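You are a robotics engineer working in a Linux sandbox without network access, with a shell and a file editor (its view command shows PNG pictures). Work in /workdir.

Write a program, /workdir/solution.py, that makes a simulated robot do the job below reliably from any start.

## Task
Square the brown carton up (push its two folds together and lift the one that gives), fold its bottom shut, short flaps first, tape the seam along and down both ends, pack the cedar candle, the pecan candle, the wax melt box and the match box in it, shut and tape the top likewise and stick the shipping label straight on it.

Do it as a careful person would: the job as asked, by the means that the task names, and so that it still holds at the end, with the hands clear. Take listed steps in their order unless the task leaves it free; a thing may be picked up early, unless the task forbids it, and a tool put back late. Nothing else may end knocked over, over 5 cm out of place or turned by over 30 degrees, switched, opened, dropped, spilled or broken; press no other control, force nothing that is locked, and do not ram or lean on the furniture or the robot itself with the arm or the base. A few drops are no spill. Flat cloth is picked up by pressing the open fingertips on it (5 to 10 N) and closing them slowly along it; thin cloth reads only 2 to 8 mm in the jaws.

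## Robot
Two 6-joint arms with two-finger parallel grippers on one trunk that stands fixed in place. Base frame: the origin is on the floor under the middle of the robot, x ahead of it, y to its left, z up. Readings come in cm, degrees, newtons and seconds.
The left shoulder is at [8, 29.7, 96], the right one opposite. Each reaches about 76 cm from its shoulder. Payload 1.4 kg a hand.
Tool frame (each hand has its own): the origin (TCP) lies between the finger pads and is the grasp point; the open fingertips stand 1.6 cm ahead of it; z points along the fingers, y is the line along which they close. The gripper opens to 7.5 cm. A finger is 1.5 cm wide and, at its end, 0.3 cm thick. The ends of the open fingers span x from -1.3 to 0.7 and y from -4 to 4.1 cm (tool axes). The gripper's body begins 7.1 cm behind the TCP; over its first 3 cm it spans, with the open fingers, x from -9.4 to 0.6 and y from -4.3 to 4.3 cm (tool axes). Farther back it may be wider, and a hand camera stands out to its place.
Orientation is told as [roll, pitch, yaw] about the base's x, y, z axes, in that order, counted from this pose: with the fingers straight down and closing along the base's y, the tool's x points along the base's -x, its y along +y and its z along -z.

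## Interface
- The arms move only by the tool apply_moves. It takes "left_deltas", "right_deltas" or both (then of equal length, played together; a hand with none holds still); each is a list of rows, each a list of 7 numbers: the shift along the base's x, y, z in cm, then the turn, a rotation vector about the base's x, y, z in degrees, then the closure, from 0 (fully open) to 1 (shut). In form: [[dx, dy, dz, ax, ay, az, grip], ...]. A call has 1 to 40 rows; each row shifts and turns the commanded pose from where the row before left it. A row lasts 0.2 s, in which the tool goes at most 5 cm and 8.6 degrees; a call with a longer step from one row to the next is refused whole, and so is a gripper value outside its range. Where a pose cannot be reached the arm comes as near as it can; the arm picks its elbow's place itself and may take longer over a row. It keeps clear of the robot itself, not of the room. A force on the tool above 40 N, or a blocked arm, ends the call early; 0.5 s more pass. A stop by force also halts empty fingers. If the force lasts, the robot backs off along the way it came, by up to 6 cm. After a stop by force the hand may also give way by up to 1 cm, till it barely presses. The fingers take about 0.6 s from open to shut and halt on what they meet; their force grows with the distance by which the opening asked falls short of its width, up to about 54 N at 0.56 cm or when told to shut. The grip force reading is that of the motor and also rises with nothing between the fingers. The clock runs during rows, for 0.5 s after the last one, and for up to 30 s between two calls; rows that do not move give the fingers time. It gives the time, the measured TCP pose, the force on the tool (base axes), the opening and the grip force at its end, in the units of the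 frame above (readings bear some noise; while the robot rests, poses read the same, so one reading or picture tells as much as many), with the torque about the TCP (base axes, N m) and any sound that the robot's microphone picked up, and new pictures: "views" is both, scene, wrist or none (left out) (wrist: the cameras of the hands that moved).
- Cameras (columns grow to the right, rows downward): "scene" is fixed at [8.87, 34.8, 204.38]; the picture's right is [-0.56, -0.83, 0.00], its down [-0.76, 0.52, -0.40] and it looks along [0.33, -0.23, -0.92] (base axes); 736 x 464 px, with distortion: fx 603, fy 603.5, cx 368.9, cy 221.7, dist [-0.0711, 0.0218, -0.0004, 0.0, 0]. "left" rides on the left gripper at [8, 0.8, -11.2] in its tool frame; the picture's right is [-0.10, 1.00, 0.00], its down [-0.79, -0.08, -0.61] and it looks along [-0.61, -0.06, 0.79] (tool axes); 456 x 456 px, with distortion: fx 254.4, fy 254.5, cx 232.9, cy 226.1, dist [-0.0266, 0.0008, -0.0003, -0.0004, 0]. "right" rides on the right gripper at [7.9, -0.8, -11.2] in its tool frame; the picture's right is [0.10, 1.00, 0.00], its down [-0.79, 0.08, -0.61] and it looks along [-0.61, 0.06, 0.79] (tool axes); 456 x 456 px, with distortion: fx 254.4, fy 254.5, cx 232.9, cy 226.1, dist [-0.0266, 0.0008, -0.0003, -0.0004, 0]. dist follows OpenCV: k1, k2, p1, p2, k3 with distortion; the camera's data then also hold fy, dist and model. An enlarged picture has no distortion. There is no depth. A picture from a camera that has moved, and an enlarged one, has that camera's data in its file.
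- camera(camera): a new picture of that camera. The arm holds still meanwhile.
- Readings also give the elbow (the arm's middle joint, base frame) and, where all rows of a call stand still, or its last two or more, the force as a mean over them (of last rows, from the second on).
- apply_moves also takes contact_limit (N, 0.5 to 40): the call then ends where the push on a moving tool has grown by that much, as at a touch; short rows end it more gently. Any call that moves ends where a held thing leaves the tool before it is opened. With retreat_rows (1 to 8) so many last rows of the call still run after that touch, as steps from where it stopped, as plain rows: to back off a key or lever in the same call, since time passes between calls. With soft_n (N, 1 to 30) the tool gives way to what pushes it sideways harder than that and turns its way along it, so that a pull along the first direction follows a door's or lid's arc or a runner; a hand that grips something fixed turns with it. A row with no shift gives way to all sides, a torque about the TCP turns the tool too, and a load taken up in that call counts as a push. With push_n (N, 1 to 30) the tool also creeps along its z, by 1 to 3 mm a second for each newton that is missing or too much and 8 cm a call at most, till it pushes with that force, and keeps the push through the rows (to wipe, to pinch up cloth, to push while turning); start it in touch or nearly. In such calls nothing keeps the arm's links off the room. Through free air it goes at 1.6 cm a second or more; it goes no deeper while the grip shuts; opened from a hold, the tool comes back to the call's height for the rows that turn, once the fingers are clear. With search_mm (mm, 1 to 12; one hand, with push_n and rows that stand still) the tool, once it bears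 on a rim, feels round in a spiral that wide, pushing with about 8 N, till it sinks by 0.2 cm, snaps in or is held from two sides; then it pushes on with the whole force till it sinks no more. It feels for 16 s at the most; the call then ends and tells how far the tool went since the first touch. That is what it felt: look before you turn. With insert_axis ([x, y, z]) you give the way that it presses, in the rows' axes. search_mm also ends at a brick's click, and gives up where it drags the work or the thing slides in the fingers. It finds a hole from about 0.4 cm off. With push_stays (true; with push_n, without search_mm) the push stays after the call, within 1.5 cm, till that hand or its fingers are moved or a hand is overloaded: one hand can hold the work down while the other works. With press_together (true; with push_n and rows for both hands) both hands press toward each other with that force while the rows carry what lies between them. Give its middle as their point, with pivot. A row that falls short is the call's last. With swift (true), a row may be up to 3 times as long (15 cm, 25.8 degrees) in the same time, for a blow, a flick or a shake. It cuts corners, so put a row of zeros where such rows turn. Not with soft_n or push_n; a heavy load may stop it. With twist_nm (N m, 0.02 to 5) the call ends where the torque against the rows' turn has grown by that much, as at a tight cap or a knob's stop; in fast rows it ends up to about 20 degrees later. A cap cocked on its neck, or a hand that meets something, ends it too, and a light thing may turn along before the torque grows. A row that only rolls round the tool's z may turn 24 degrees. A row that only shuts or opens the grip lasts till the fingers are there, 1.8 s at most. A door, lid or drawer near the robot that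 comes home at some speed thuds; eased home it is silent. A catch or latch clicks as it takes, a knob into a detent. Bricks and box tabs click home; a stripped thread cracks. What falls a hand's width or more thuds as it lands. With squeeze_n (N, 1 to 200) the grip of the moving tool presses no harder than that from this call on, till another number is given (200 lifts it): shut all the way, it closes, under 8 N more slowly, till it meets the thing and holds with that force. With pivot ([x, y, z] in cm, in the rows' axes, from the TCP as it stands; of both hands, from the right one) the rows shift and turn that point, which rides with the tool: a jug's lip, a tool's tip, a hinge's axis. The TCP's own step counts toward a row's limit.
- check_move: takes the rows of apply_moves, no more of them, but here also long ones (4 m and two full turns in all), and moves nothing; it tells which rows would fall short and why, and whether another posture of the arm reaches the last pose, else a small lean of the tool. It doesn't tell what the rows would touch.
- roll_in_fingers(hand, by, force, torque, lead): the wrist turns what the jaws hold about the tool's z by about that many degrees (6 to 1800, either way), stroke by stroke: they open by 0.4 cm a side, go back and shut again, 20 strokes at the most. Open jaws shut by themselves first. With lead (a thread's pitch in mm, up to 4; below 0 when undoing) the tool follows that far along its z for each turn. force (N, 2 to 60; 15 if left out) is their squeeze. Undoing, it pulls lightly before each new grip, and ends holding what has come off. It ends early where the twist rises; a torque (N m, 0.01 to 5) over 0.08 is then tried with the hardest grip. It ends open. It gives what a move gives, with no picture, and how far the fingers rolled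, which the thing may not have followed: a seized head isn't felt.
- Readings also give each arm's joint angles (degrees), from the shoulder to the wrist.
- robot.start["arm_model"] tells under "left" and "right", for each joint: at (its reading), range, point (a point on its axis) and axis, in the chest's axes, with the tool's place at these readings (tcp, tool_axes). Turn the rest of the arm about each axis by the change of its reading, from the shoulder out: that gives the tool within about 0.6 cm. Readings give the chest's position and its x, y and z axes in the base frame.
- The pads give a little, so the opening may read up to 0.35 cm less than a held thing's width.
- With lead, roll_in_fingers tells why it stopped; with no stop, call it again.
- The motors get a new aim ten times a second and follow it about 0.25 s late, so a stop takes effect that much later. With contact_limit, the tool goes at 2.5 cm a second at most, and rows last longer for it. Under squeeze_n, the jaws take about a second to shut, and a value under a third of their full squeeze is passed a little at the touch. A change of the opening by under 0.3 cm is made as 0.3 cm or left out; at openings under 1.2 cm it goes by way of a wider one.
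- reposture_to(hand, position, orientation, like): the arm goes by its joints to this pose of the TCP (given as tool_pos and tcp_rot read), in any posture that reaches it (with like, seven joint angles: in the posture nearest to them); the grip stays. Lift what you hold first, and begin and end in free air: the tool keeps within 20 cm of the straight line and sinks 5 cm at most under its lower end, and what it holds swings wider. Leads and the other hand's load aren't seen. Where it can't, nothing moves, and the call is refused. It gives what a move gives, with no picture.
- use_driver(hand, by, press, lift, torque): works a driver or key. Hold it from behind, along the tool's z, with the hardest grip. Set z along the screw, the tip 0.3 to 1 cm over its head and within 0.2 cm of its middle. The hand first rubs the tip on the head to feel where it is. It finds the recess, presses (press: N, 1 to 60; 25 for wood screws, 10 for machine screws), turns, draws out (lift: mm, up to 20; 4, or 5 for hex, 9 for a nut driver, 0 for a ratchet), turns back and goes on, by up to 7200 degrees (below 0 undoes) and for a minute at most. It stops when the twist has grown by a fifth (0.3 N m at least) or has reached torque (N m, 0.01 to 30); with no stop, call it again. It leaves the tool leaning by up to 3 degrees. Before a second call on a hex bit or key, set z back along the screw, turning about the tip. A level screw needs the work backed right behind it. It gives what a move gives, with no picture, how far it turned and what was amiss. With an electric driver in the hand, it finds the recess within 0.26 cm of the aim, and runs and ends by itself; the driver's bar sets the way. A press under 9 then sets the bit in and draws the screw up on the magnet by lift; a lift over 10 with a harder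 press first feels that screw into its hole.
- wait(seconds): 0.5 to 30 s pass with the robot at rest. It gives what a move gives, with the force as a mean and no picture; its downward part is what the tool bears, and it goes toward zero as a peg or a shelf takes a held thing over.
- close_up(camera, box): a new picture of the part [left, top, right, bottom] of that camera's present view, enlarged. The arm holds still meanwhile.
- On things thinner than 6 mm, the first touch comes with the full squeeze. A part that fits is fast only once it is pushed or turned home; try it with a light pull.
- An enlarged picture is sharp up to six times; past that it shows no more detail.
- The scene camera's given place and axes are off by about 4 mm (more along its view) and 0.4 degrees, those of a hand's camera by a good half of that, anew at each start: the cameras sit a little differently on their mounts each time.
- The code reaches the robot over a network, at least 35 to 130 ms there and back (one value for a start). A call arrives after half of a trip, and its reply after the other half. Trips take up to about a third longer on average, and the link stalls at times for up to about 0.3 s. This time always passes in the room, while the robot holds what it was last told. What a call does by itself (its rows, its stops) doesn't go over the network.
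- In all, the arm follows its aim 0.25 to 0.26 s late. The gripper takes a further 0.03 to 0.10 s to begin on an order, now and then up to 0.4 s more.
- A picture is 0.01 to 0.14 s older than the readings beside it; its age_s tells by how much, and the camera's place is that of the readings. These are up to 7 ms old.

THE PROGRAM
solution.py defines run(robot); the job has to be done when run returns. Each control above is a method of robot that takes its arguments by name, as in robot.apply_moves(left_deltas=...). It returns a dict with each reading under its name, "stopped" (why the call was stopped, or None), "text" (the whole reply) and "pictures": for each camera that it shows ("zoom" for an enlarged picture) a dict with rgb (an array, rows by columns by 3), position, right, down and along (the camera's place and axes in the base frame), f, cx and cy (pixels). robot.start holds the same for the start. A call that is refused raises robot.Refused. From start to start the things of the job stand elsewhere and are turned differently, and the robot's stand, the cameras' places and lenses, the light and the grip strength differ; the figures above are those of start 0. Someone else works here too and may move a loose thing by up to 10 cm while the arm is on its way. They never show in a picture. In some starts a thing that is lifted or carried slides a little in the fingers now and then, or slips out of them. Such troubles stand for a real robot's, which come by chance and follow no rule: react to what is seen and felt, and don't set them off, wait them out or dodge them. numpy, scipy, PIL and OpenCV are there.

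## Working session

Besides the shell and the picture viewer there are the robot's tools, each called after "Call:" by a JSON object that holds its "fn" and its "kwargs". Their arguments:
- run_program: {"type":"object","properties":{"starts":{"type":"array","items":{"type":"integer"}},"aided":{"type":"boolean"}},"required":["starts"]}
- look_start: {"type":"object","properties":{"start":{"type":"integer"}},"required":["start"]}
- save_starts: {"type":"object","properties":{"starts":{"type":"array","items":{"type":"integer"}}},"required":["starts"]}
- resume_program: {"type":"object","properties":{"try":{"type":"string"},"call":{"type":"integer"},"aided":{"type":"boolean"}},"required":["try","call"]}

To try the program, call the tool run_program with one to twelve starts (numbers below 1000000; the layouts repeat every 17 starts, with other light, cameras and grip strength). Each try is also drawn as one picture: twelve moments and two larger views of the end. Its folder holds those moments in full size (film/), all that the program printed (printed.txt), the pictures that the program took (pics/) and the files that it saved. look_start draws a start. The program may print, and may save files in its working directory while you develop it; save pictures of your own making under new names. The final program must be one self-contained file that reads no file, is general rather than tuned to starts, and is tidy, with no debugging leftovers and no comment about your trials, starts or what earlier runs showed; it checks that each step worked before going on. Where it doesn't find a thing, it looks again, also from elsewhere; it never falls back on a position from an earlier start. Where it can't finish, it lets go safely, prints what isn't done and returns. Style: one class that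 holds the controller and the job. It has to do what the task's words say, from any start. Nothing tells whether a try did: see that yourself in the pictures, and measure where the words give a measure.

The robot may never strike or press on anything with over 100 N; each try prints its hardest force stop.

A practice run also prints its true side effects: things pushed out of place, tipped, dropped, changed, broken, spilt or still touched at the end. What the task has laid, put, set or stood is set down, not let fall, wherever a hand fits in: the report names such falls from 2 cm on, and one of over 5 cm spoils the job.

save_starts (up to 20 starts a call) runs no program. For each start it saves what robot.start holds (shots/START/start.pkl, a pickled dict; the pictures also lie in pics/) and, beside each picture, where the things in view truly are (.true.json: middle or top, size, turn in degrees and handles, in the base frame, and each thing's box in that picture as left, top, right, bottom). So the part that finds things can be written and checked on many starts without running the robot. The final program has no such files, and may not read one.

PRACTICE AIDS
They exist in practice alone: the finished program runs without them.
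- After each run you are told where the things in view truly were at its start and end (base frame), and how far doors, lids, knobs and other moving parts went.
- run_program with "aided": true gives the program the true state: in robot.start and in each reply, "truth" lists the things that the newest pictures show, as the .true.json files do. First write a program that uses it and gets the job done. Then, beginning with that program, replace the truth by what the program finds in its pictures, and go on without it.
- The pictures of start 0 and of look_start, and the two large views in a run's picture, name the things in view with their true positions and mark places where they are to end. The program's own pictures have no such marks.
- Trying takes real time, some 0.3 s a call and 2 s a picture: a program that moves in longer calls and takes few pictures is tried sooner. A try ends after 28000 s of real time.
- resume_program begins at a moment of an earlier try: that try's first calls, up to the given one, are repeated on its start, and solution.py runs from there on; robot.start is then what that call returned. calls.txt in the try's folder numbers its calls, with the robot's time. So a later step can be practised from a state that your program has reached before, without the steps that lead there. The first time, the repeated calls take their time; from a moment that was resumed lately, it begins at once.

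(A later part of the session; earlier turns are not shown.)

```bash
cd /workdir && ls runs | tail -15 && wc -l src/*.py && wc -l runs/078_start*/log.txt
```

```text
074_start4
075_start1
075_start4
075_start9
076_start4
076_start9
077_start1
077_start10
077_start4
078_start0
078_start1
078_start14
078_start2
078_start7
078_start8
   158 src/dev.py
   490 src/p0_geom.py
   334 src/p0_vis.py
   243 src/p1_ctl.py
   262 src/p2_see.py
   176 src/p3_open.py
    89 src/p4_turn.py
    90 src/p5_fold.py
   221 src/p6_gun.py
   192 src/p7_pack.py
   152 src/p8_job.py
  2407 total
   52 runs/078_start0/log.txt
  178 runs/078_start1/log.txt
    8 runs/078_start14/log.txt
  229 runs/078_start2/log.txt
  340 runs/078_start7/log.txt
    8 runs/078_start8/log.txt
  815 total
```

```bash
cd /workdir && cat src/p4_turn.py
```

```text
    # ---- turning the carton

    def pinch_pose(self, hand, K, grip, lean, swing, standoff=0.):
        """The pose of a shut hand whose fingertips meet a short wall at the grip (y, z in the carton's frame)."""
        side = SIDE[hand]
        R = rot(Z, heading(K[:3, 0]) - 90) @ rot(Y, -swing) @ rot(X, -side * lean) @ DOWN
        return tip_pose(apply(K, (side * (LENGTH / 2 + CARD + .2 + standoff), *grip)), R)

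    def pinch_path(self, hand, way, grip, style):
        """The hand's poses along the carton's way. Style: its lean off the wall, its swing at first and at last."""
        lean, first, last = style
        return [self.pinch_pose(hand, K, grip, lean, swing) for K, swing in zip(way, np.linspace(first, last, len(way)))]

    def pinch_style(self, hand, way, grip):
        """The most room that the hand has along the carton's way, and the style that gives it and helps the turn."""
        styles = np.array(list(itertools.product((32, 40, 50), *[range(-30, 61, 15)] * 2)))
        ends = lambda style: [self.pinch_pose(hand, K, grip, style[0], swing, 3) for K, swing in zip(way[[0, -1]], style[1:])]
        paths = [[first, *self.pinch_path(hand, way, grip, style), last] for style in styles for first, last in [ends(style)]]
        room = np.minimum(self.rooms(hand, paths, 0, ['carton'], give=5)[0], 2)
        turn = wrap(np.diff([heading((K[2, 2], K[2, 1])) for K in way])).sum()
        score = room - .008 * np.abs(styles[:, 1] - styles[:, 2] - turn) - np.abs(styles - (40, 15, 15)) @ (.02, .002, .002)
        return room[score.argmax()], styles[score.argmax()]

    def carry(self, goal, grip, lift=1.):
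        """Takes the carton between two fingertips, on which it can turn, and sets it down at the goal."""
        corners = plate_corners(carton_plates(np.eye(4), self.folds))
        off = lambda hand, K, end, standoff: self.pinch_pose(hand, K, grip, style[hand][0], style[hand][end], standoff)
        for _ in self.till_still():
            found = {hand: self.pinch_style(hand, carry_path(self.carton, goal, corners, lift, 5), grip) for hand in SIDE}
            style = {hand: found[hand][1] for hand in SIDE}
            self.log_('pinch', list(style.values()), [found[hand][0] for hand in SIDE])
            if min(room for room, _ in found.values()) < -1.5:
                raise RuntimeError('no room to hold the carton')
            for hand in SIDE:
                self.travel(hand, off(hand, self.carton, 1, 3), gap=0)
        K = self.carton
        way = carry_path(K, goal, corners, lift)
        self.follow({hand: [off(hand, K, 1, 1)] for hand in SIDE}, step=1)
        lags = {hand: self.lag(hand) - K[:3, 0] * (self.lag(hand) @ K[:3, 0]) for hand in SIDE}
        paths = {hand: [loaded(hand, shifted(M, lags[hand]), -SIDE[hand] * PINCH * at[:3, 0])
                        for at, M in zip(way, self.pinch_path(hand, way, grip, style[hand]))] for hand in SIDE}
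        self.follow({hand: [shifted(off(hand, K, 1, 0), lags[hand]), paths[hand][0]] for hand in SIDE}, step=.8, hold=2)
        self.note_('held', self.span())
        if self.gripped(LENGTH + 1.1, 1.2):
            for part in (slice(1, 4), slice(4, 7), slice(7, 10), slice(10, 12)):
                self.follow({hand: path[part] for hand, path in paths.items()}, step=1, turn=3, hold=1)
                self.note_(part.stop)
            self.follow({hand: [shifted(path[-1], -.4 * Z)] for hand, path in paths.items()}, step=.5, hold=2)
            self.note_('down')
            self.follow({hand: [off(hand, goal, 2, 3.5)] for hand in SIDE}, step=.8)
            self.place_carton(goal)
        else:
            self.follow({hand: [off(hand, K, 1, 3.5)] for hand in SIDE}, step=.8)

    def see_tumbled(self, before):
        """Finds the carton where it was set down, or else between there and where it was, whichever way up."""
        expected, angle, found = self.carton, self.angle, []
        if self.look_at_carton(doubt=4, bent=3) > GOOD_FIT:
            return
        upright = [K @ spun(-90 * quarters(K), 0) for K in (before, expected)]
        for share, turns in itertools.product((1, 0), range(4)):
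            self.place_carton(standing(blend(*upright, share) @ spun(90 * turns, 0), self.folds), angle=angle)
            found.append((self.look_at_carton(doubt=10, bent=3), self.carton, self.angle))
        quality, K, angle = max(found, key=lambda sight: sight[0])
        self.place_carton(K, angle=angle)
        if quality < GOOD_FIT - .1:
            raise RuntimeError('the carton is lost from sight')

    def stand_carton(self, goal, slack=2.5):
        """Brings the carton to this pose: a quarter turn at a time, and then by sliding it."""
        for _ in range(7):
            K, turns = self.carton, (quarters(goal) - quarters(self.carton)) % 4
            if turns == 2:
                halfway = blend(K @ spun(180, 0), goal, .5)
                step = self.best([standing(shifted(halfway, (x, 0, 0)) @ spun(turn, 0), self.folds) for turn in (90, -90)
                                  for x in (-4, -2, 0, 2, 4)], self.carton_room, 'turn the carton over')
            elif turns or np.linalg.norm(apply(K, np.diag((10, 7, 7))) - apply(goal, np.diag((10, 7, 7))), axis=1).max() > slack:
                step = goal
            else:
                return
            self.carry(step, 3 * step[2, 1:3] if turns else (0, 2), lift=min(turns, 1))
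            self.see_tumbled(K)
        raise RuntimeError('the carton does not come to stand in its place')

    def carton_room(self, K, folds=None):
        """How much room the carton has at this pose, from the things round it and from the table's edge."""
        points = plate_points(carton_plates(K, self.folds if folds is None else folds))
        return min(self.clear_of(points), points[:, 0].min() - self.edge + (4 if quarters(K) == 2 else 6))
```

```bash
cd /workdir && cat src/p0_geom.py
```

```text
"""Makes up a flat carton, packs it, tapes it and labels it with a two-armed robot.

Lengths are in cm, angles in degrees, forces in N. Poses are 4 x 4 matrices in the base frame.
"""
import contextlib
import itertools
import re

import cv2
import numpy as np
from scipy.optimize import least_squares
from scipy.sparse.csgraph import dijkstra
from scipy.spatial.transform import Rotation

X, Y, Z = np.eye(3)
DOWN = np.diag([-1., 1., -1.])
SIDE = {'left': 1, 'right': -1}
OTHER = {'left': 'right', 'right': 'left'}
TABLE, TRAY = 76., 76.4
FREE_AIR, ATTEMPTS = 3., 4
NO_LOAD, NO_WEIGHT = np.zeros((0, 4)), (0., np.zeros(3))

# The arms. Joints: swing, shoulder, elbow, wrist pitch, wrist yaw, roll.
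SHOULDER_OUT, UPPER_ARM, FOREARM, WRIST_LINK = 2., 26.4, 25.22, 7.4
WRIST = np.array([-4.4, 0, -16.63])
FINGERTIP = np.array([0, 0, 1.6])
TIP_BALLS = 16
PALM = np.array([.65, 0, -2.2])
JOINT_LOW = np.array([-140, -88, 3, -74.2, -88, -118])
JOINT_HIGH = np.array([140, 118, 161.2, 101.8, 88, 118])
LINK_GUARD = np.array([.6, .3, 1.1, 2.9, 1, 0, 0, 0, 0, 1.5, 1])
JOINT_STIFFNESS = np.array([80., 80, 80, 10, 10, 10])
# How large the errors usually are. An arm's: six joint offsets, its camera's shift and turn, its base's shift and tilt.
ARM_ERRORS = np.array([1, 1, 1, 2.5, 2, 2, .2, .2, .25, .25, .25, .25, .8, .8, .5, .6, .6])
SCENE_ERRORS = np.array([.4, .4, .5, .35, .35, .35])
JOINT_PLAY = .2
GOOD_FIT = .42
CAMERA, SIGHT = np.array([8, 0, -11.2]), np.array([-.22, 0, .975])

# The carton. Its frame has x toward the left wall, y toward the back wall and z toward the top.
LENGTH, WIDTH, CARD, FLAP = 21., 14.5, .35, 7.35
LONG_HINGE, SHORT_HINGE = 5.1, 4.7
LONG_WALLS = ('front', 'back')
WALLS = {'front': LENGTH, 'back': LENGTH, 'left': WIDTH, 'right': WIDTH}
HINGE = {wall: LONG_HINGE if wall in LONG_WALLS else SHORT_HINGE for wall in WALLS}
REACH, FLOOR = LONG_HINGE + FLAP, CARD / 2 - SHORT_HINGE
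FLAT, OVERBEND = 2., 135.
ENTRY_GAP, FOLD_LEANS = .7, {'left': (-27, -22), 'right': (15, 5, -5, -13)}
PINCH, ITEM_SQUEEZE = 8., 14.
CREASE_DEPTH = 3.2

# The tape gun. Its frame has its origin at the head end of the handle, x toward the head and z along the roll's axis.
GUN_HEIGHT, GUN_WEIGHT, HANDLE_WIDTH = 2.9, 5., 2.2
HUB, HUB_RADIUS, HANDLE = np.array([5.9, 2.8, 2.5]), 3.67, np.array([-6.5, 0, 0])
GUN_CENTRE, ROLLER, ROLLER_RADIUS = np.array([4., 1, 0]), np.array([16.55, -3.3, 0]), 1.2
GUN_BALLS = np.array([(x, 0, 0, 1.7) for x in (-11.5, -9, -6.5, -4, -1.5)]
                     + [(6.15 + 2.7 * np.cos(a), 2.7 + 2.7 * np.sin(a), 0, 3.1) for a in np.arange(8) * np.pi / 4]
                     + [(x, y, z, 1.3) for x, y in ((1, -1.3), (8, -2), (13, -2), (16.5, -3.3)) for z in (-1.7, 1.7)])

# The roller's way round the seam: along it, above it, the gun's lean, and the push along the seam and down.
ONTO_THE_TOP = [(3, 5, -40, 0, 0), (3, 3, -40, 0, 0), (3, 1.2, -40, 0, 0), (3, 1.2, -40, 0, 7)]
UP_THE_WALL = [(-15, -6, 0, 0, 0), (-13.5, -6, 3, 0, 0), (-12.05, -6, 6, 0, 0), (-12.05, -6, 6, 6, 0),
               (-12.05, -3, 6, 6, 0), (-12.05, -1, 6, 4, 0), (-12.05, .4, 6, 1.8, 0), (-10, 1.3, 4, 0, 0),
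               (-8.3, 1.2, -2, 0, 5), (-5, 1.2, -17, 0, 7), (-1, 1.2, -31, 0, 7), (3, 1.2, -40, 0, 7)]
DOWN_THE_WALL = [(6, 1.2, -45, 0, 7), (9.5, 1.2, -50, 0, 6), (11.5, 1, -52, 0, 3), (12.05, -.5, -52, -1.5, 0),
                 (12.05, -2, -52, -5, 0), (12.05, -5.5, -52, -6, 0)]
CUT = [(12.05, -5.5, -40, -3, 2), (13.5, -5.5, -25, 0, 3), (16, -5.5, -10, 0, 3), (18, -1, -10, 0, 0)]

# The label lies on its feeder. Its frame has x toward its far end.
LABEL_LENGTH, LABEL_WIDTH, LABEL_HEIGHT, LABEL_BITE = 11.4, 7.6, 83.5, 1.3
LABEL_DROOP, LABEL_DIP, LABEL_ASIDE, DAB = 16., 30., 2.6, 7.

# Colours as the direction and its spread in the plane of log(red / green) and log(blue / green).
HUES = {'green': (-138, 25), 'orange': (-54, 14), 'red': (-10, 17), 'purple': (55, 35), 'teal': (178, 20)}


def vec(*values):
    return np.array(values, float)


def unit(v):
    return v / np.linalg.norm(v, axis=-1, keepdims=True)


def sin(degrees):
    return np.sin(np.radians(degrees))


def cos(degrees):
    return np.cos(np.radians(degrees))


def heading(v):
    return np.degrees(np.arctan2(v[1], v[0]))


def wrap(degrees, period=360):
    return (degrees + period / 2) % period - period / 2


def rot(axis, degrees):
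    return Rotation.from_rotvec(unit(np.asarray(axis, float)) * degrees, degrees=True).as_matrix()


def rotvec(R):
    return Rotation.from_matrix(R).as_rotvec(degrees=True)


def axes(z, x):
    """The rotation whose z is the given one and whose x is as near to the given one as can be."""
    z = unit(np.asarray(z, float))
    x = unit(x - z * np.dot(x, z))
    return np.column_stack([x, np.cross(z, x), z])


def pose(position=(0, 0, 0), R=np.eye(3)):
    M = np.eye(4)
    M[:3, :3], M[:3, 3] = R, position
    return M


def tip_pose(point, R, aside=0.):
    """The tool pose that has the end of the fingers, or a place so far aside of it along y, at this point."""
    return pose(point - R @ (FINGERTIP + aside * Y), R)


def leaning(yaw=0., outward=0., leftward=0.):
    """The tool's axes with the fingers swung from straight down, all then turned by the yaw."""
    return rot(Z, yaw) @ rot(X, leftward) @ rot(Y, -outward) @ DOWN


def nudge(p, point):
    """A shift by the first three values and a turn about the point by the last three."""
    return pose(point + p[:3], Rotation.from_rotvec(p[3:], degrees=True).as_matrix()) @ pose(-point)


def apply(M, points):
    return np.asarray(points, float) @ M[:3, :3].T + M[:3, 3]


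def inverse(M):
    return np.linalg.inv(M)


def shifted(M, step):
    return pose(step) @ M


def backed(M, distance):
    return M @ pose((0, 0, -distance))


def turned(M, point, axis, degrees):
    R = rot(axis, degrees)
    return pose(point - R @ point, R) @ M


def blend(A, B, s):
    turn = Rotation.from_rotvec(s * rotvec(B[:3, :3] @ A[:3, :3].T), degrees=True).as_matrix()
    return pose(A[:3, 3] + s * (B[:3, 3] - A[:3, 3]), turn @ A[:3, :3])


def steps_between(A, B, step, turn):
    far = max(np.linalg.norm(B[:3, 3] - A[:3, 3]) / step, np.linalg.norm(rotvec(B[:3, :3] @ A[:3, :3].T)) / turn)
    return max(1, int(np.ceil(far - 1e-6)))


def densified(poses, step=3., turn=10.):
    out = [poses[0]]
    for A, B in zip(poses, poses[1:]):
        n = steps_between(A, B, step, turn)
        out += [blend(A, B, k / n) for k in range(1, n + 1)]
    return np.array(out)


def in_step(paths, step, turn):
    """Cuts the hands' paths into equally many short steps, so that they reach their waypoints together."""
    rows = {hand: [path[0]] for hand, path in paths.items()}
    for i in range(max(map(len, paths.values())) - 1):
        legs = {hand: (path[min(i, len(path) - 1)], path[min(i + 1, len(path) - 1)]) for hand, path in paths.items()}
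        n = max(steps_between(A, B, step, turn) for A, B in legs.values())
        for hand, (A, B) in legs.items():
            rows[hand] += [blend(A, B, k / n) for k in range(1, n + 1)]
    return rows


def arm_base(hand):
    return vec(6, 30 * SIDE[hand], 96)


def solve_joints(hand, M, offsets=0., give=0.):
    """The joint angles for tool poses, and how far inside their limits they are (below 0: out of reach).

    Give: the degrees that the wrist's joints have to keep in hand in order to press.
    """
    R = M[..., :3, :3]
    wrist = M[..., :3, 3] + R @ WRIST - arm_base(hand)
    swing = np.arctan2(wrist[..., 1], wrist[..., 0])
    out = np.stack([np.cos(swing), np.sin(swing), 0 * swing], -1)
    z = R[..., 2]
    pitch = np.arctan2((z * out).sum(-1), -z[..., 2])
    r = (wrist * out).sum(-1) - SHOULDER_OUT - WRIST_LINK * np.sin(pitch)
    up = wrist[..., 2] + WRIST_LINK * np.cos(pitch)
    span = np.hypot(r, up)
    elbow = np.arccos(np.clip((span ** 2 - UPPER_ARM ** 2 - FOREARM ** 2) / (2 * UPPER_ARM * FOREARM), -1, 1))
    shoulder = np.arctan2(r, up) - np.arctan2(FOREARM * np.sin(elbow), UPPER_ARM + FOREARM * np.cos(elbow))
    k = out * np.cos(pitch)[..., None] + Z * np.sin(pitch)[..., None]
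    yaw = np.arcsin(np.clip((z * np.cross(Z, out)).sum(-1), -1, 1))
    roll = np.arctan2((R[..., 1] * k).sum(-1), -(R[..., 0] * k).sum(-1))
    q = wrap(np.degrees(np.stack([swing, shoulder, elbow, np.pi - pitch - shoulder - elbow, yaw, roll], -1)))
    margin = (np.minimum(q - offsets - JOINT_LOW, JOINT_HIGH - q + offsets) - give * (np.arange(6) > 2)).min(-1)
    return q, np.minimum(margin, 15 * (UPPER_ARM + FOREARM - 0.5 - span))


def arm_frames(hand, q):
    """The tool poses for joint angles, with a point on each joint's axis and that axis."""
    swing, shoulder, elbow, bend, yaw, roll = np.radians(np.moveaxis(q, -1, 0))[..., None]
    out = X * np.cos(swing) + Y * np.sin(swing)
    side = np.cross(Z, out)
    link = lambda a: out * np.sin(a) + Z * np.cos(a)
    total = shoulder + elbow + bend
    p0 = arm_base(hand) + 0 * out
    p1 = p0 + SHOULDER_OUT * out
    p2 = p1 + UPPER_ARM * link(shoulder)
    p3 = p2 + FOREARM * link(shoulder + elbow)
    p4 = p3 + WRIST_LINK * link(total)
    k = link(total - np.pi / 2)
    z = link(total) * np.cos(yaw) + side * np.sin(yaw)
    x = -k * np.cos(roll) - np.cross(z, k) * np.sin(roll)
    M = np.zeros(q.shape[:-1] + (4, 4))
    M[..., :3, :3] = np.stack([x, np.cross(z, x), z], -1)
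    M[..., :3, 3] = p4 - M[..., :3, :3] @ WRIST
    M[..., 3, 3] = 1
    return M, np.stack([p0, p1, p2, p3, p4, p4], -2), np.stack([Z + 0 * z, side, side, side, k, z], -2)


def loaded(hand, M, force, point=None):
    """The command that leaves the soft arm at M while the tool exerts this force at the point."""
    q = solve_joints(hand, M)[0]
    _, points, joint_axes = arm_frames(hand, q)
    point = apply(M, FINGERTIP) if point is None else point
    torque = np.cross(joint_axes, point - points) @ force / 100
    return arm_frames(hand, np.clip(q + np.degrees(torque / JOINT_STIFFNESS), JOINT_LOW + 1, JOINT_HIGH - 1))[0]


def base_error(hand, errors):
    return nudge(np.r_[errors[12:], 0], arm_base(hand))


def true_pose(hand, read, errors):
    """Where the tool truly is when the arm, which has these errors, reads that pose."""
    return base_error(hand, errors) @ arm_frames(hand, solve_joints(hand, read)[0] + errors[:6])[0]


def read_pose(hand, true, errors):
    return arm_frames(hand, solve_joints(hand, inverse(base_error(hand, errors)) @ true)[0] - errors[:6])[0]


def camera_error(hand, read, errors):
    """The motion that takes the hand's camera from where it is read to where it truly is."""
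    return true_pose(hand, read, errors) @ nudge(errors[6:12], CAMERA) @ inverse(read)


def hand_balls(hand, gap):
    """Balls (x, y, z, radius in the tool frame) that cover the fingers, the gripper's body and its camera."""
    balls = []
    for z, out, radius, xs in ((1.35, .15, .25, (-.35, .35)), (0, .3, .35, (.25, -.6, -1.3)),
                               (-2, .55, .6, (0, -1.5, -3)), (-4.3, 1.1, 1, (-.4, -2.5, -4.5)),
                               (-5.8, 1.9, 1, (-.4, -3, -6, -8.5))):
        balls += [(x, s * (gap / 2 + out), z, radius) for s in (-1, 1) for x in xs]
    balls += [(x, y, -7.5, 1.3) for x in (-.6, -4.4, -8.2) for y in (-3.1, 0, 3.1)]
    balls += [(-8.3, 0, -9.5, 1.5), (-4.4, 0, -10.5, 3), (-4.4, 0, -13.5, 3.1), (-4.4, 0, -16.6, 3.3)]
    balls += [(x, SIDE[hand] * .5, -11.5, .7) for x in (1, 2.5, 4, 5.5)] + [(8.7, SIDE[hand] * .8, -11.8, 1.8)]
    return np.array(balls)


def arm_balls(hand, q, tool_balls):
    """Balls in the base frame that cover the arm, after those that ride on its tool."""
    M, points, joint_axes = arm_frames(hand, q)
    shoulder, elbow, pitch, wrist = np.moveaxis(points[..., 1:5, :], -2, 0)
    k, along = joint_axes[..., 4, :], unit(pitch - elbow)
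    knee = elbow + 5.8 * np.cross(along, joint_axes[..., 2, :]) + 1.4 * along
    links = [(wrist + 5.3 * k, 3.7), ((wrist + 4 * k + pitch) / 2, 3.7), (pitch, 4.4), (elbow, 5), (knee, 4.6)]
    links += [(knee + (pitch - knee) * t, 3.9) for t in (.2, .4, .6, .8)]
    links += [(elbow + (shoulder - elbow) * t, 3.9) for t in (.2, .4)]
    riding = np.einsum('...ij,kj->...ki', M[..., :3, :3], tool_balls[:, :3]) + M[..., None, :3, 3]
    centres = np.concatenate([riding, np.stack([p for p, _ in links], -2)], -2)
    radii = np.r_[tool_balls[:, 3], [r for _, r in links]]
    return np.concatenate([centres, np.broadcast_to(radii[:, None], centres.shape[:-1] + (1,))], -1)


def box_gap(balls, box):
    """The least distance from the balls to a box given as (pose of its middle, half sizes)."""
    M, half = box
    d = np.abs((balls[..., :3] - M[:3, 3]) @ M[:3, :3]) - half
    return (np.linalg.norm(np.maximum(d, 0), axis=-1) + np.minimum(d.max(-1), 0) - balls[..., 3]).min(-1)


def arm_gap(balls, others):
    """The least distance between two arms, less what the robot itself keeps free round their links."""
    r, s = (b[..., 3] + np.r_[np.zeros(b.shape[-2] - len(LINK_GUARD)), LINK_GUARD] for b in (balls, others))
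    d = np.linalg.norm(balls[..., :, None, :3] - others[..., None, :, :3], axis=-1)
    return (d - r[..., :, None] - s[..., None, :]).min((-1, -2))


def box_corners(M, half):
    return apply(M, np.array(list(itertools.product((-1, 1), repeat=3))) * half)


def spun(degrees, axis=2):
    """A turn about the frame's x, y or z as a pose."""
    M, (i, j) = np.eye(4), ((1, 2), (2, 0), (0, 1))[axis]
    M[[i, i, j, j], [i, j, i, j]] = cos(degrees), -sin(degrees), sin(degrees), cos(degrees)
    return M


def wall_frame(wall, angle=90.):
    """The pose of the middle of a wall's inner face in the carton's frame, y inward."""
    if wall in LONG_WALLS:
        side = 1 if wall == 'back' else -1
        return pose(side * WIDTH / 2 * vec(-cos(angle), sin(angle), 0)) @ spun(90 + 90 * side)
    return pose(SIDE[wall] * LENGTH / 2 * X) @ spun(90 + 90 * SIDE[wall] - angle)


def flap_frame(wall, end, fold=0., angle=90.):
    """A flap's pose at the middle of its hinge: x along it, y toward its inner side, z out to its edge."""
    return wall_frame(wall, angle) @ pose((0, -CARD / 2, end * HINGE[wall]), np.diag([end, 1., end])) @ spun(-fold, 0)


def carton_plates(K, folds=None, angle=90.):
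    """The walls and flaps as boxes. Folds holds the flaps' angles by (wall, end); end is 1 on top, -1 below."""
    plates = {}
    for wall, width in WALLS.items():
        plates['carton ' + wall] = (K @ wall_frame(wall, angle) @ pose((0, -CARD / 2, 0)), vec(width / 2, CARD / 2, HINGE[wall]))
        for end in (1, -1):
            flap = flap_frame(wall, end, (folds or {}).get((wall, end), 0.), angle) @ pose((0, 0, FLAP / 2))
            plates[f'carton {wall} {end}'] = (K @ flap, vec(width / 2 - .3, CARD / 2, FLAP / 2))
    return plates


def plate_corners(plates):
    return np.concatenate([box_corners(*plate) for plate in plates.values()])


def plate_points(plates):
    grid = np.array([(x, 0, z) for x in np.linspace(-1, 1, 7) for z in (-1, 0, 1)])
    return np.concatenate([apply(M, grid * half) for M, half in plates.values()])


def standing(K, folds=None, angle=90.):
    """The carton's pose raised or lowered so that it rests on the table."""
    return shifted(K, (TABLE - plate_corners(carton_plates(K, folds, angle))[:, 2].min()) * Z)


def lying(flat, angle):
    """The carton's pose while it lies on its front wall, whose frame has x toward the top flaps."""
    return flat @ pose((0, -WIDTH / 2 * cos(angle), CARD + WIDTH / 2 * sin(angle)), np.column_stack([Y, Z, X]))


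def lying_frame(K, angle):
    """The frame of the front wall on which the carton lies."""
    return K @ inverse(lying(np.eye(4), angle))


def carry_path(start, end, corners, lift=1., count=12):
    """Carton poses from start to end with its lowest corner just clear of the table."""
    path = []
    for s in np.linspace(0, 1, count):
        K = blend(start, end, s)
        path.append(shifted(K, (TABLE + lift * min(1, 6 * s, 6 - 6 * s) - apply(K, corners)[:, 2].min()) * Z))


def project(picture, points):
    """The pixels at which a picture shows these points."""
    d = np.asarray(points, float) - picture['position']
    depth = np.maximum(d @ picture['along'], 1e-3)
    x, y = d @ picture['right'] / depth, d @ picture['down'] / depth
    if picture.get('dist') is not None:
        k1, k2, p1, p2, k3 = picture['dist']
        r = np.minimum(x * x + y * y, 2.5)
        g = 1 + r * (k1 + r * (k2 + r * k3))
        x, y = x * g + 2 * p1 * x * y + p2 * (r + 2 * x * x), y * g + p1 * (r + 2 * y * y) + 2 * p2 * x * y
    return np.stack([picture['f'] * x + picture['cx'], picture.get('fy', picture['f']) * y + picture['cy']], -1)


def in_view(picture, points, border=2):
    pixels = project(picture, points)
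    return ((pixels > border).all(-1) & (pixels < np.array(picture['rgb'].shape[1::-1]) - 1 - border).all(-1)
            & (unit(points - picture['position']) @ picture['along'] > .55))


def moved_picture(picture, M):
    """The picture as if its camera stood moved by M."""
    turn = {name: M[:3, :3] @ picture[name] for name in ('right', 'down', 'along')}
    return {**picture, **turn, 'position': apply(M, picture['position'])}


def rays(picture, pixels):
    pixels = np.asarray(pixels, float)
    K = np.array([[picture['f'], 0, picture['cx']], [0, picture.get('fy', picture['f']), picture['cy']], [0, 0, 1]])
    dist = None if picture.get('dist') is None else np.array(picture['dist'], float)
    n = cv2.undistortPoints(pixels.reshape(-1, 1, 2), K, dist).reshape(pixels.shape)
    return n[..., :1] * np.array(picture['right']) + n[..., 1:] * np.array(picture['down']) + picture['along']


def on_plane(picture, pixels, height):
    d = rays(picture, pixels)
    return picture['position'] + d * ((height - picture['position'][2]) / d[..., 2:])


def seen_at(picture, image, points):
    """The values of an image of the picture's size at a grid of points in space; zero outside of it."""
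    pixels = project(picture, points).astype(np.float32)
    return cv2.remap(image, pixels[..., 0], pixels[..., 1], cv2.INTER_LINEAR)


def grid(frame, xs, ys, z=0.):
    return apply(frame, np.stack(np.broadcast_arrays(xs[:, None], ys[None, :], z), -1))


def tint(picture, blur=1.):
    """For each pixel: the logs of red and of blue over green, and the log of green."""
    logs = np.log(cv2.GaussianBlur(picture['rgb'].astype(np.float32), (0, 0), blur) + 6)
    return np.dstack([logs[..., 0] - logs[..., 1], logs[..., 2] - logs[..., 1], logs[..., 1]])


def card_likeness(picture, inside):
    """From 1 where a pixel has the colour that the points on the carton have, to -1; 0 on the robot's black parts."""
    tints = tint(picture)
    samples = seen_at(picture, tints, inside).reshape(-1, 3)
    samples = samples[(samples[:, 0] > .05) & (samples[:, 1] < -.15)]
    if not len(samples):
        return np.zeros(tints.shape[:2], np.float32)
    card = np.median(samples[samples[:, 0] <= np.quantile(samples[:, 0], .7)], axis=0)
    apart = np.hypot((tints[..., 0] - card[0]) / .115, (tints[..., 1] - card[1]) / .22)
    black = (tints[..., 2] < card[2] - .45) & (np.hypot(tints[..., 0], tints[..., 1]) < .22)
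    return np.where(black, 0, np.clip(2.5 * (1 - apart), -1, 1)).astype(np.float32)


def palm_pose(K, end, wall, style, angle):
    """The pose of a hand whose fingers lie with their flat side on a flap's edge.

    Style: the place along the flap, the fingers' heading off the inward one, their dip at first and at last, the roll.
    """
    along, across, first, last, roll = np.moveaxis(np.asarray(style, float), -1, 0)
    dip = first + (last - first) * np.clip((angle - 40) / 45, 0, 1)
    R = Rotation.from_euler('ZXZ', np.stack([across, -90 - dip, 90 + roll], -1), degrees=True).as_matrix()
    edge = apply(flap_frame(wall, end, angle), np.stack(np.broadcast_arrays(along, -CARD / 2, FLAP), -1))
    M = np.zeros(R.shape[:-2] + (4, 4))
    M[..., :3, :3], M[..., :3, 3], M[..., 3, 3] = R, apply(inverse(flap_frame(wall, end)), edge) - R @ PALM, 1
    return K @ flap_frame(wall, end) @ M


def seam_frame(K, end):
    """The pose of the middle of the seam at this end: x along it, z out of the carton."""
    return K @ pose((0, 0, end * (LONG_HINGE + CARD / 2)), np.diag([1., end, end]))


def gun_grip(tilt, along, facing):
    """The tool's pose in the gun's frame: tilted toward the head, its camera on that side (facing 1) or behind (-1)."""
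    return pose((along, 0, 0), axes(vec(sin(tilt), 0, -cos(tilt)), facing * X))


def gun_on(seam, along, height, lean):
    """The gun's pose with its roller at this place over the seam, the handle leaning back by so many degrees."""
    R = np.column_stack([vec(sin(lean), 0, -cos(lean)), vec(-cos(lean), 0, -sin(lean)), Y])
    return seam @ pose(vec(along, 0, height) - R @ ROLLER, R)


def moved_balls(M, balls):
    return np.c_[apply(M, balls[:, :3]), balls[:, 3]]


def label_grip(roll, slid=(0, 0, 0)):
    """The tool's pose in the frame of the label's pinched end. Slid: how far it has shifted along and across, and turned."""
    return pose((*slid[:2], 0)) @ spun(slid[2]) @ tip_pose(np.zeros(3), axes(X, roll * Y))


def label_end(label, dip, raised=0.):
    """The frame of the pinched end of the label, which dips by so many degrees and is raised about the far end by so many."""
    chord = LABEL_LENGTH - LABEL_BITE - np.interp(raised, [20, 45], [0, .2])
    return label @ pose(LABEL_LENGTH / 2 * X + chord * vec(-cos(raised), 0, sin(raised))) @ spun(dip, 1)


def hanging_label(droop):
    """Points along the sides of the label in the frame of its pinched end, from which it bends down by so many degrees."""
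    slopes = droop * (1 - np.linspace(.95, .05, 10) ** 3)
    line = np.cumsum(np.c_[cos(slopes), 0 * slopes, -sin(slopes)], 0) * (LABEL_LENGTH - LABEL_BITE) / 10
    return np.concatenate([np.vstack([-LABEL_BITE * X, line]) + side * LABEL_WIDTH / 2 * Y for side in (-1, 1)])
```

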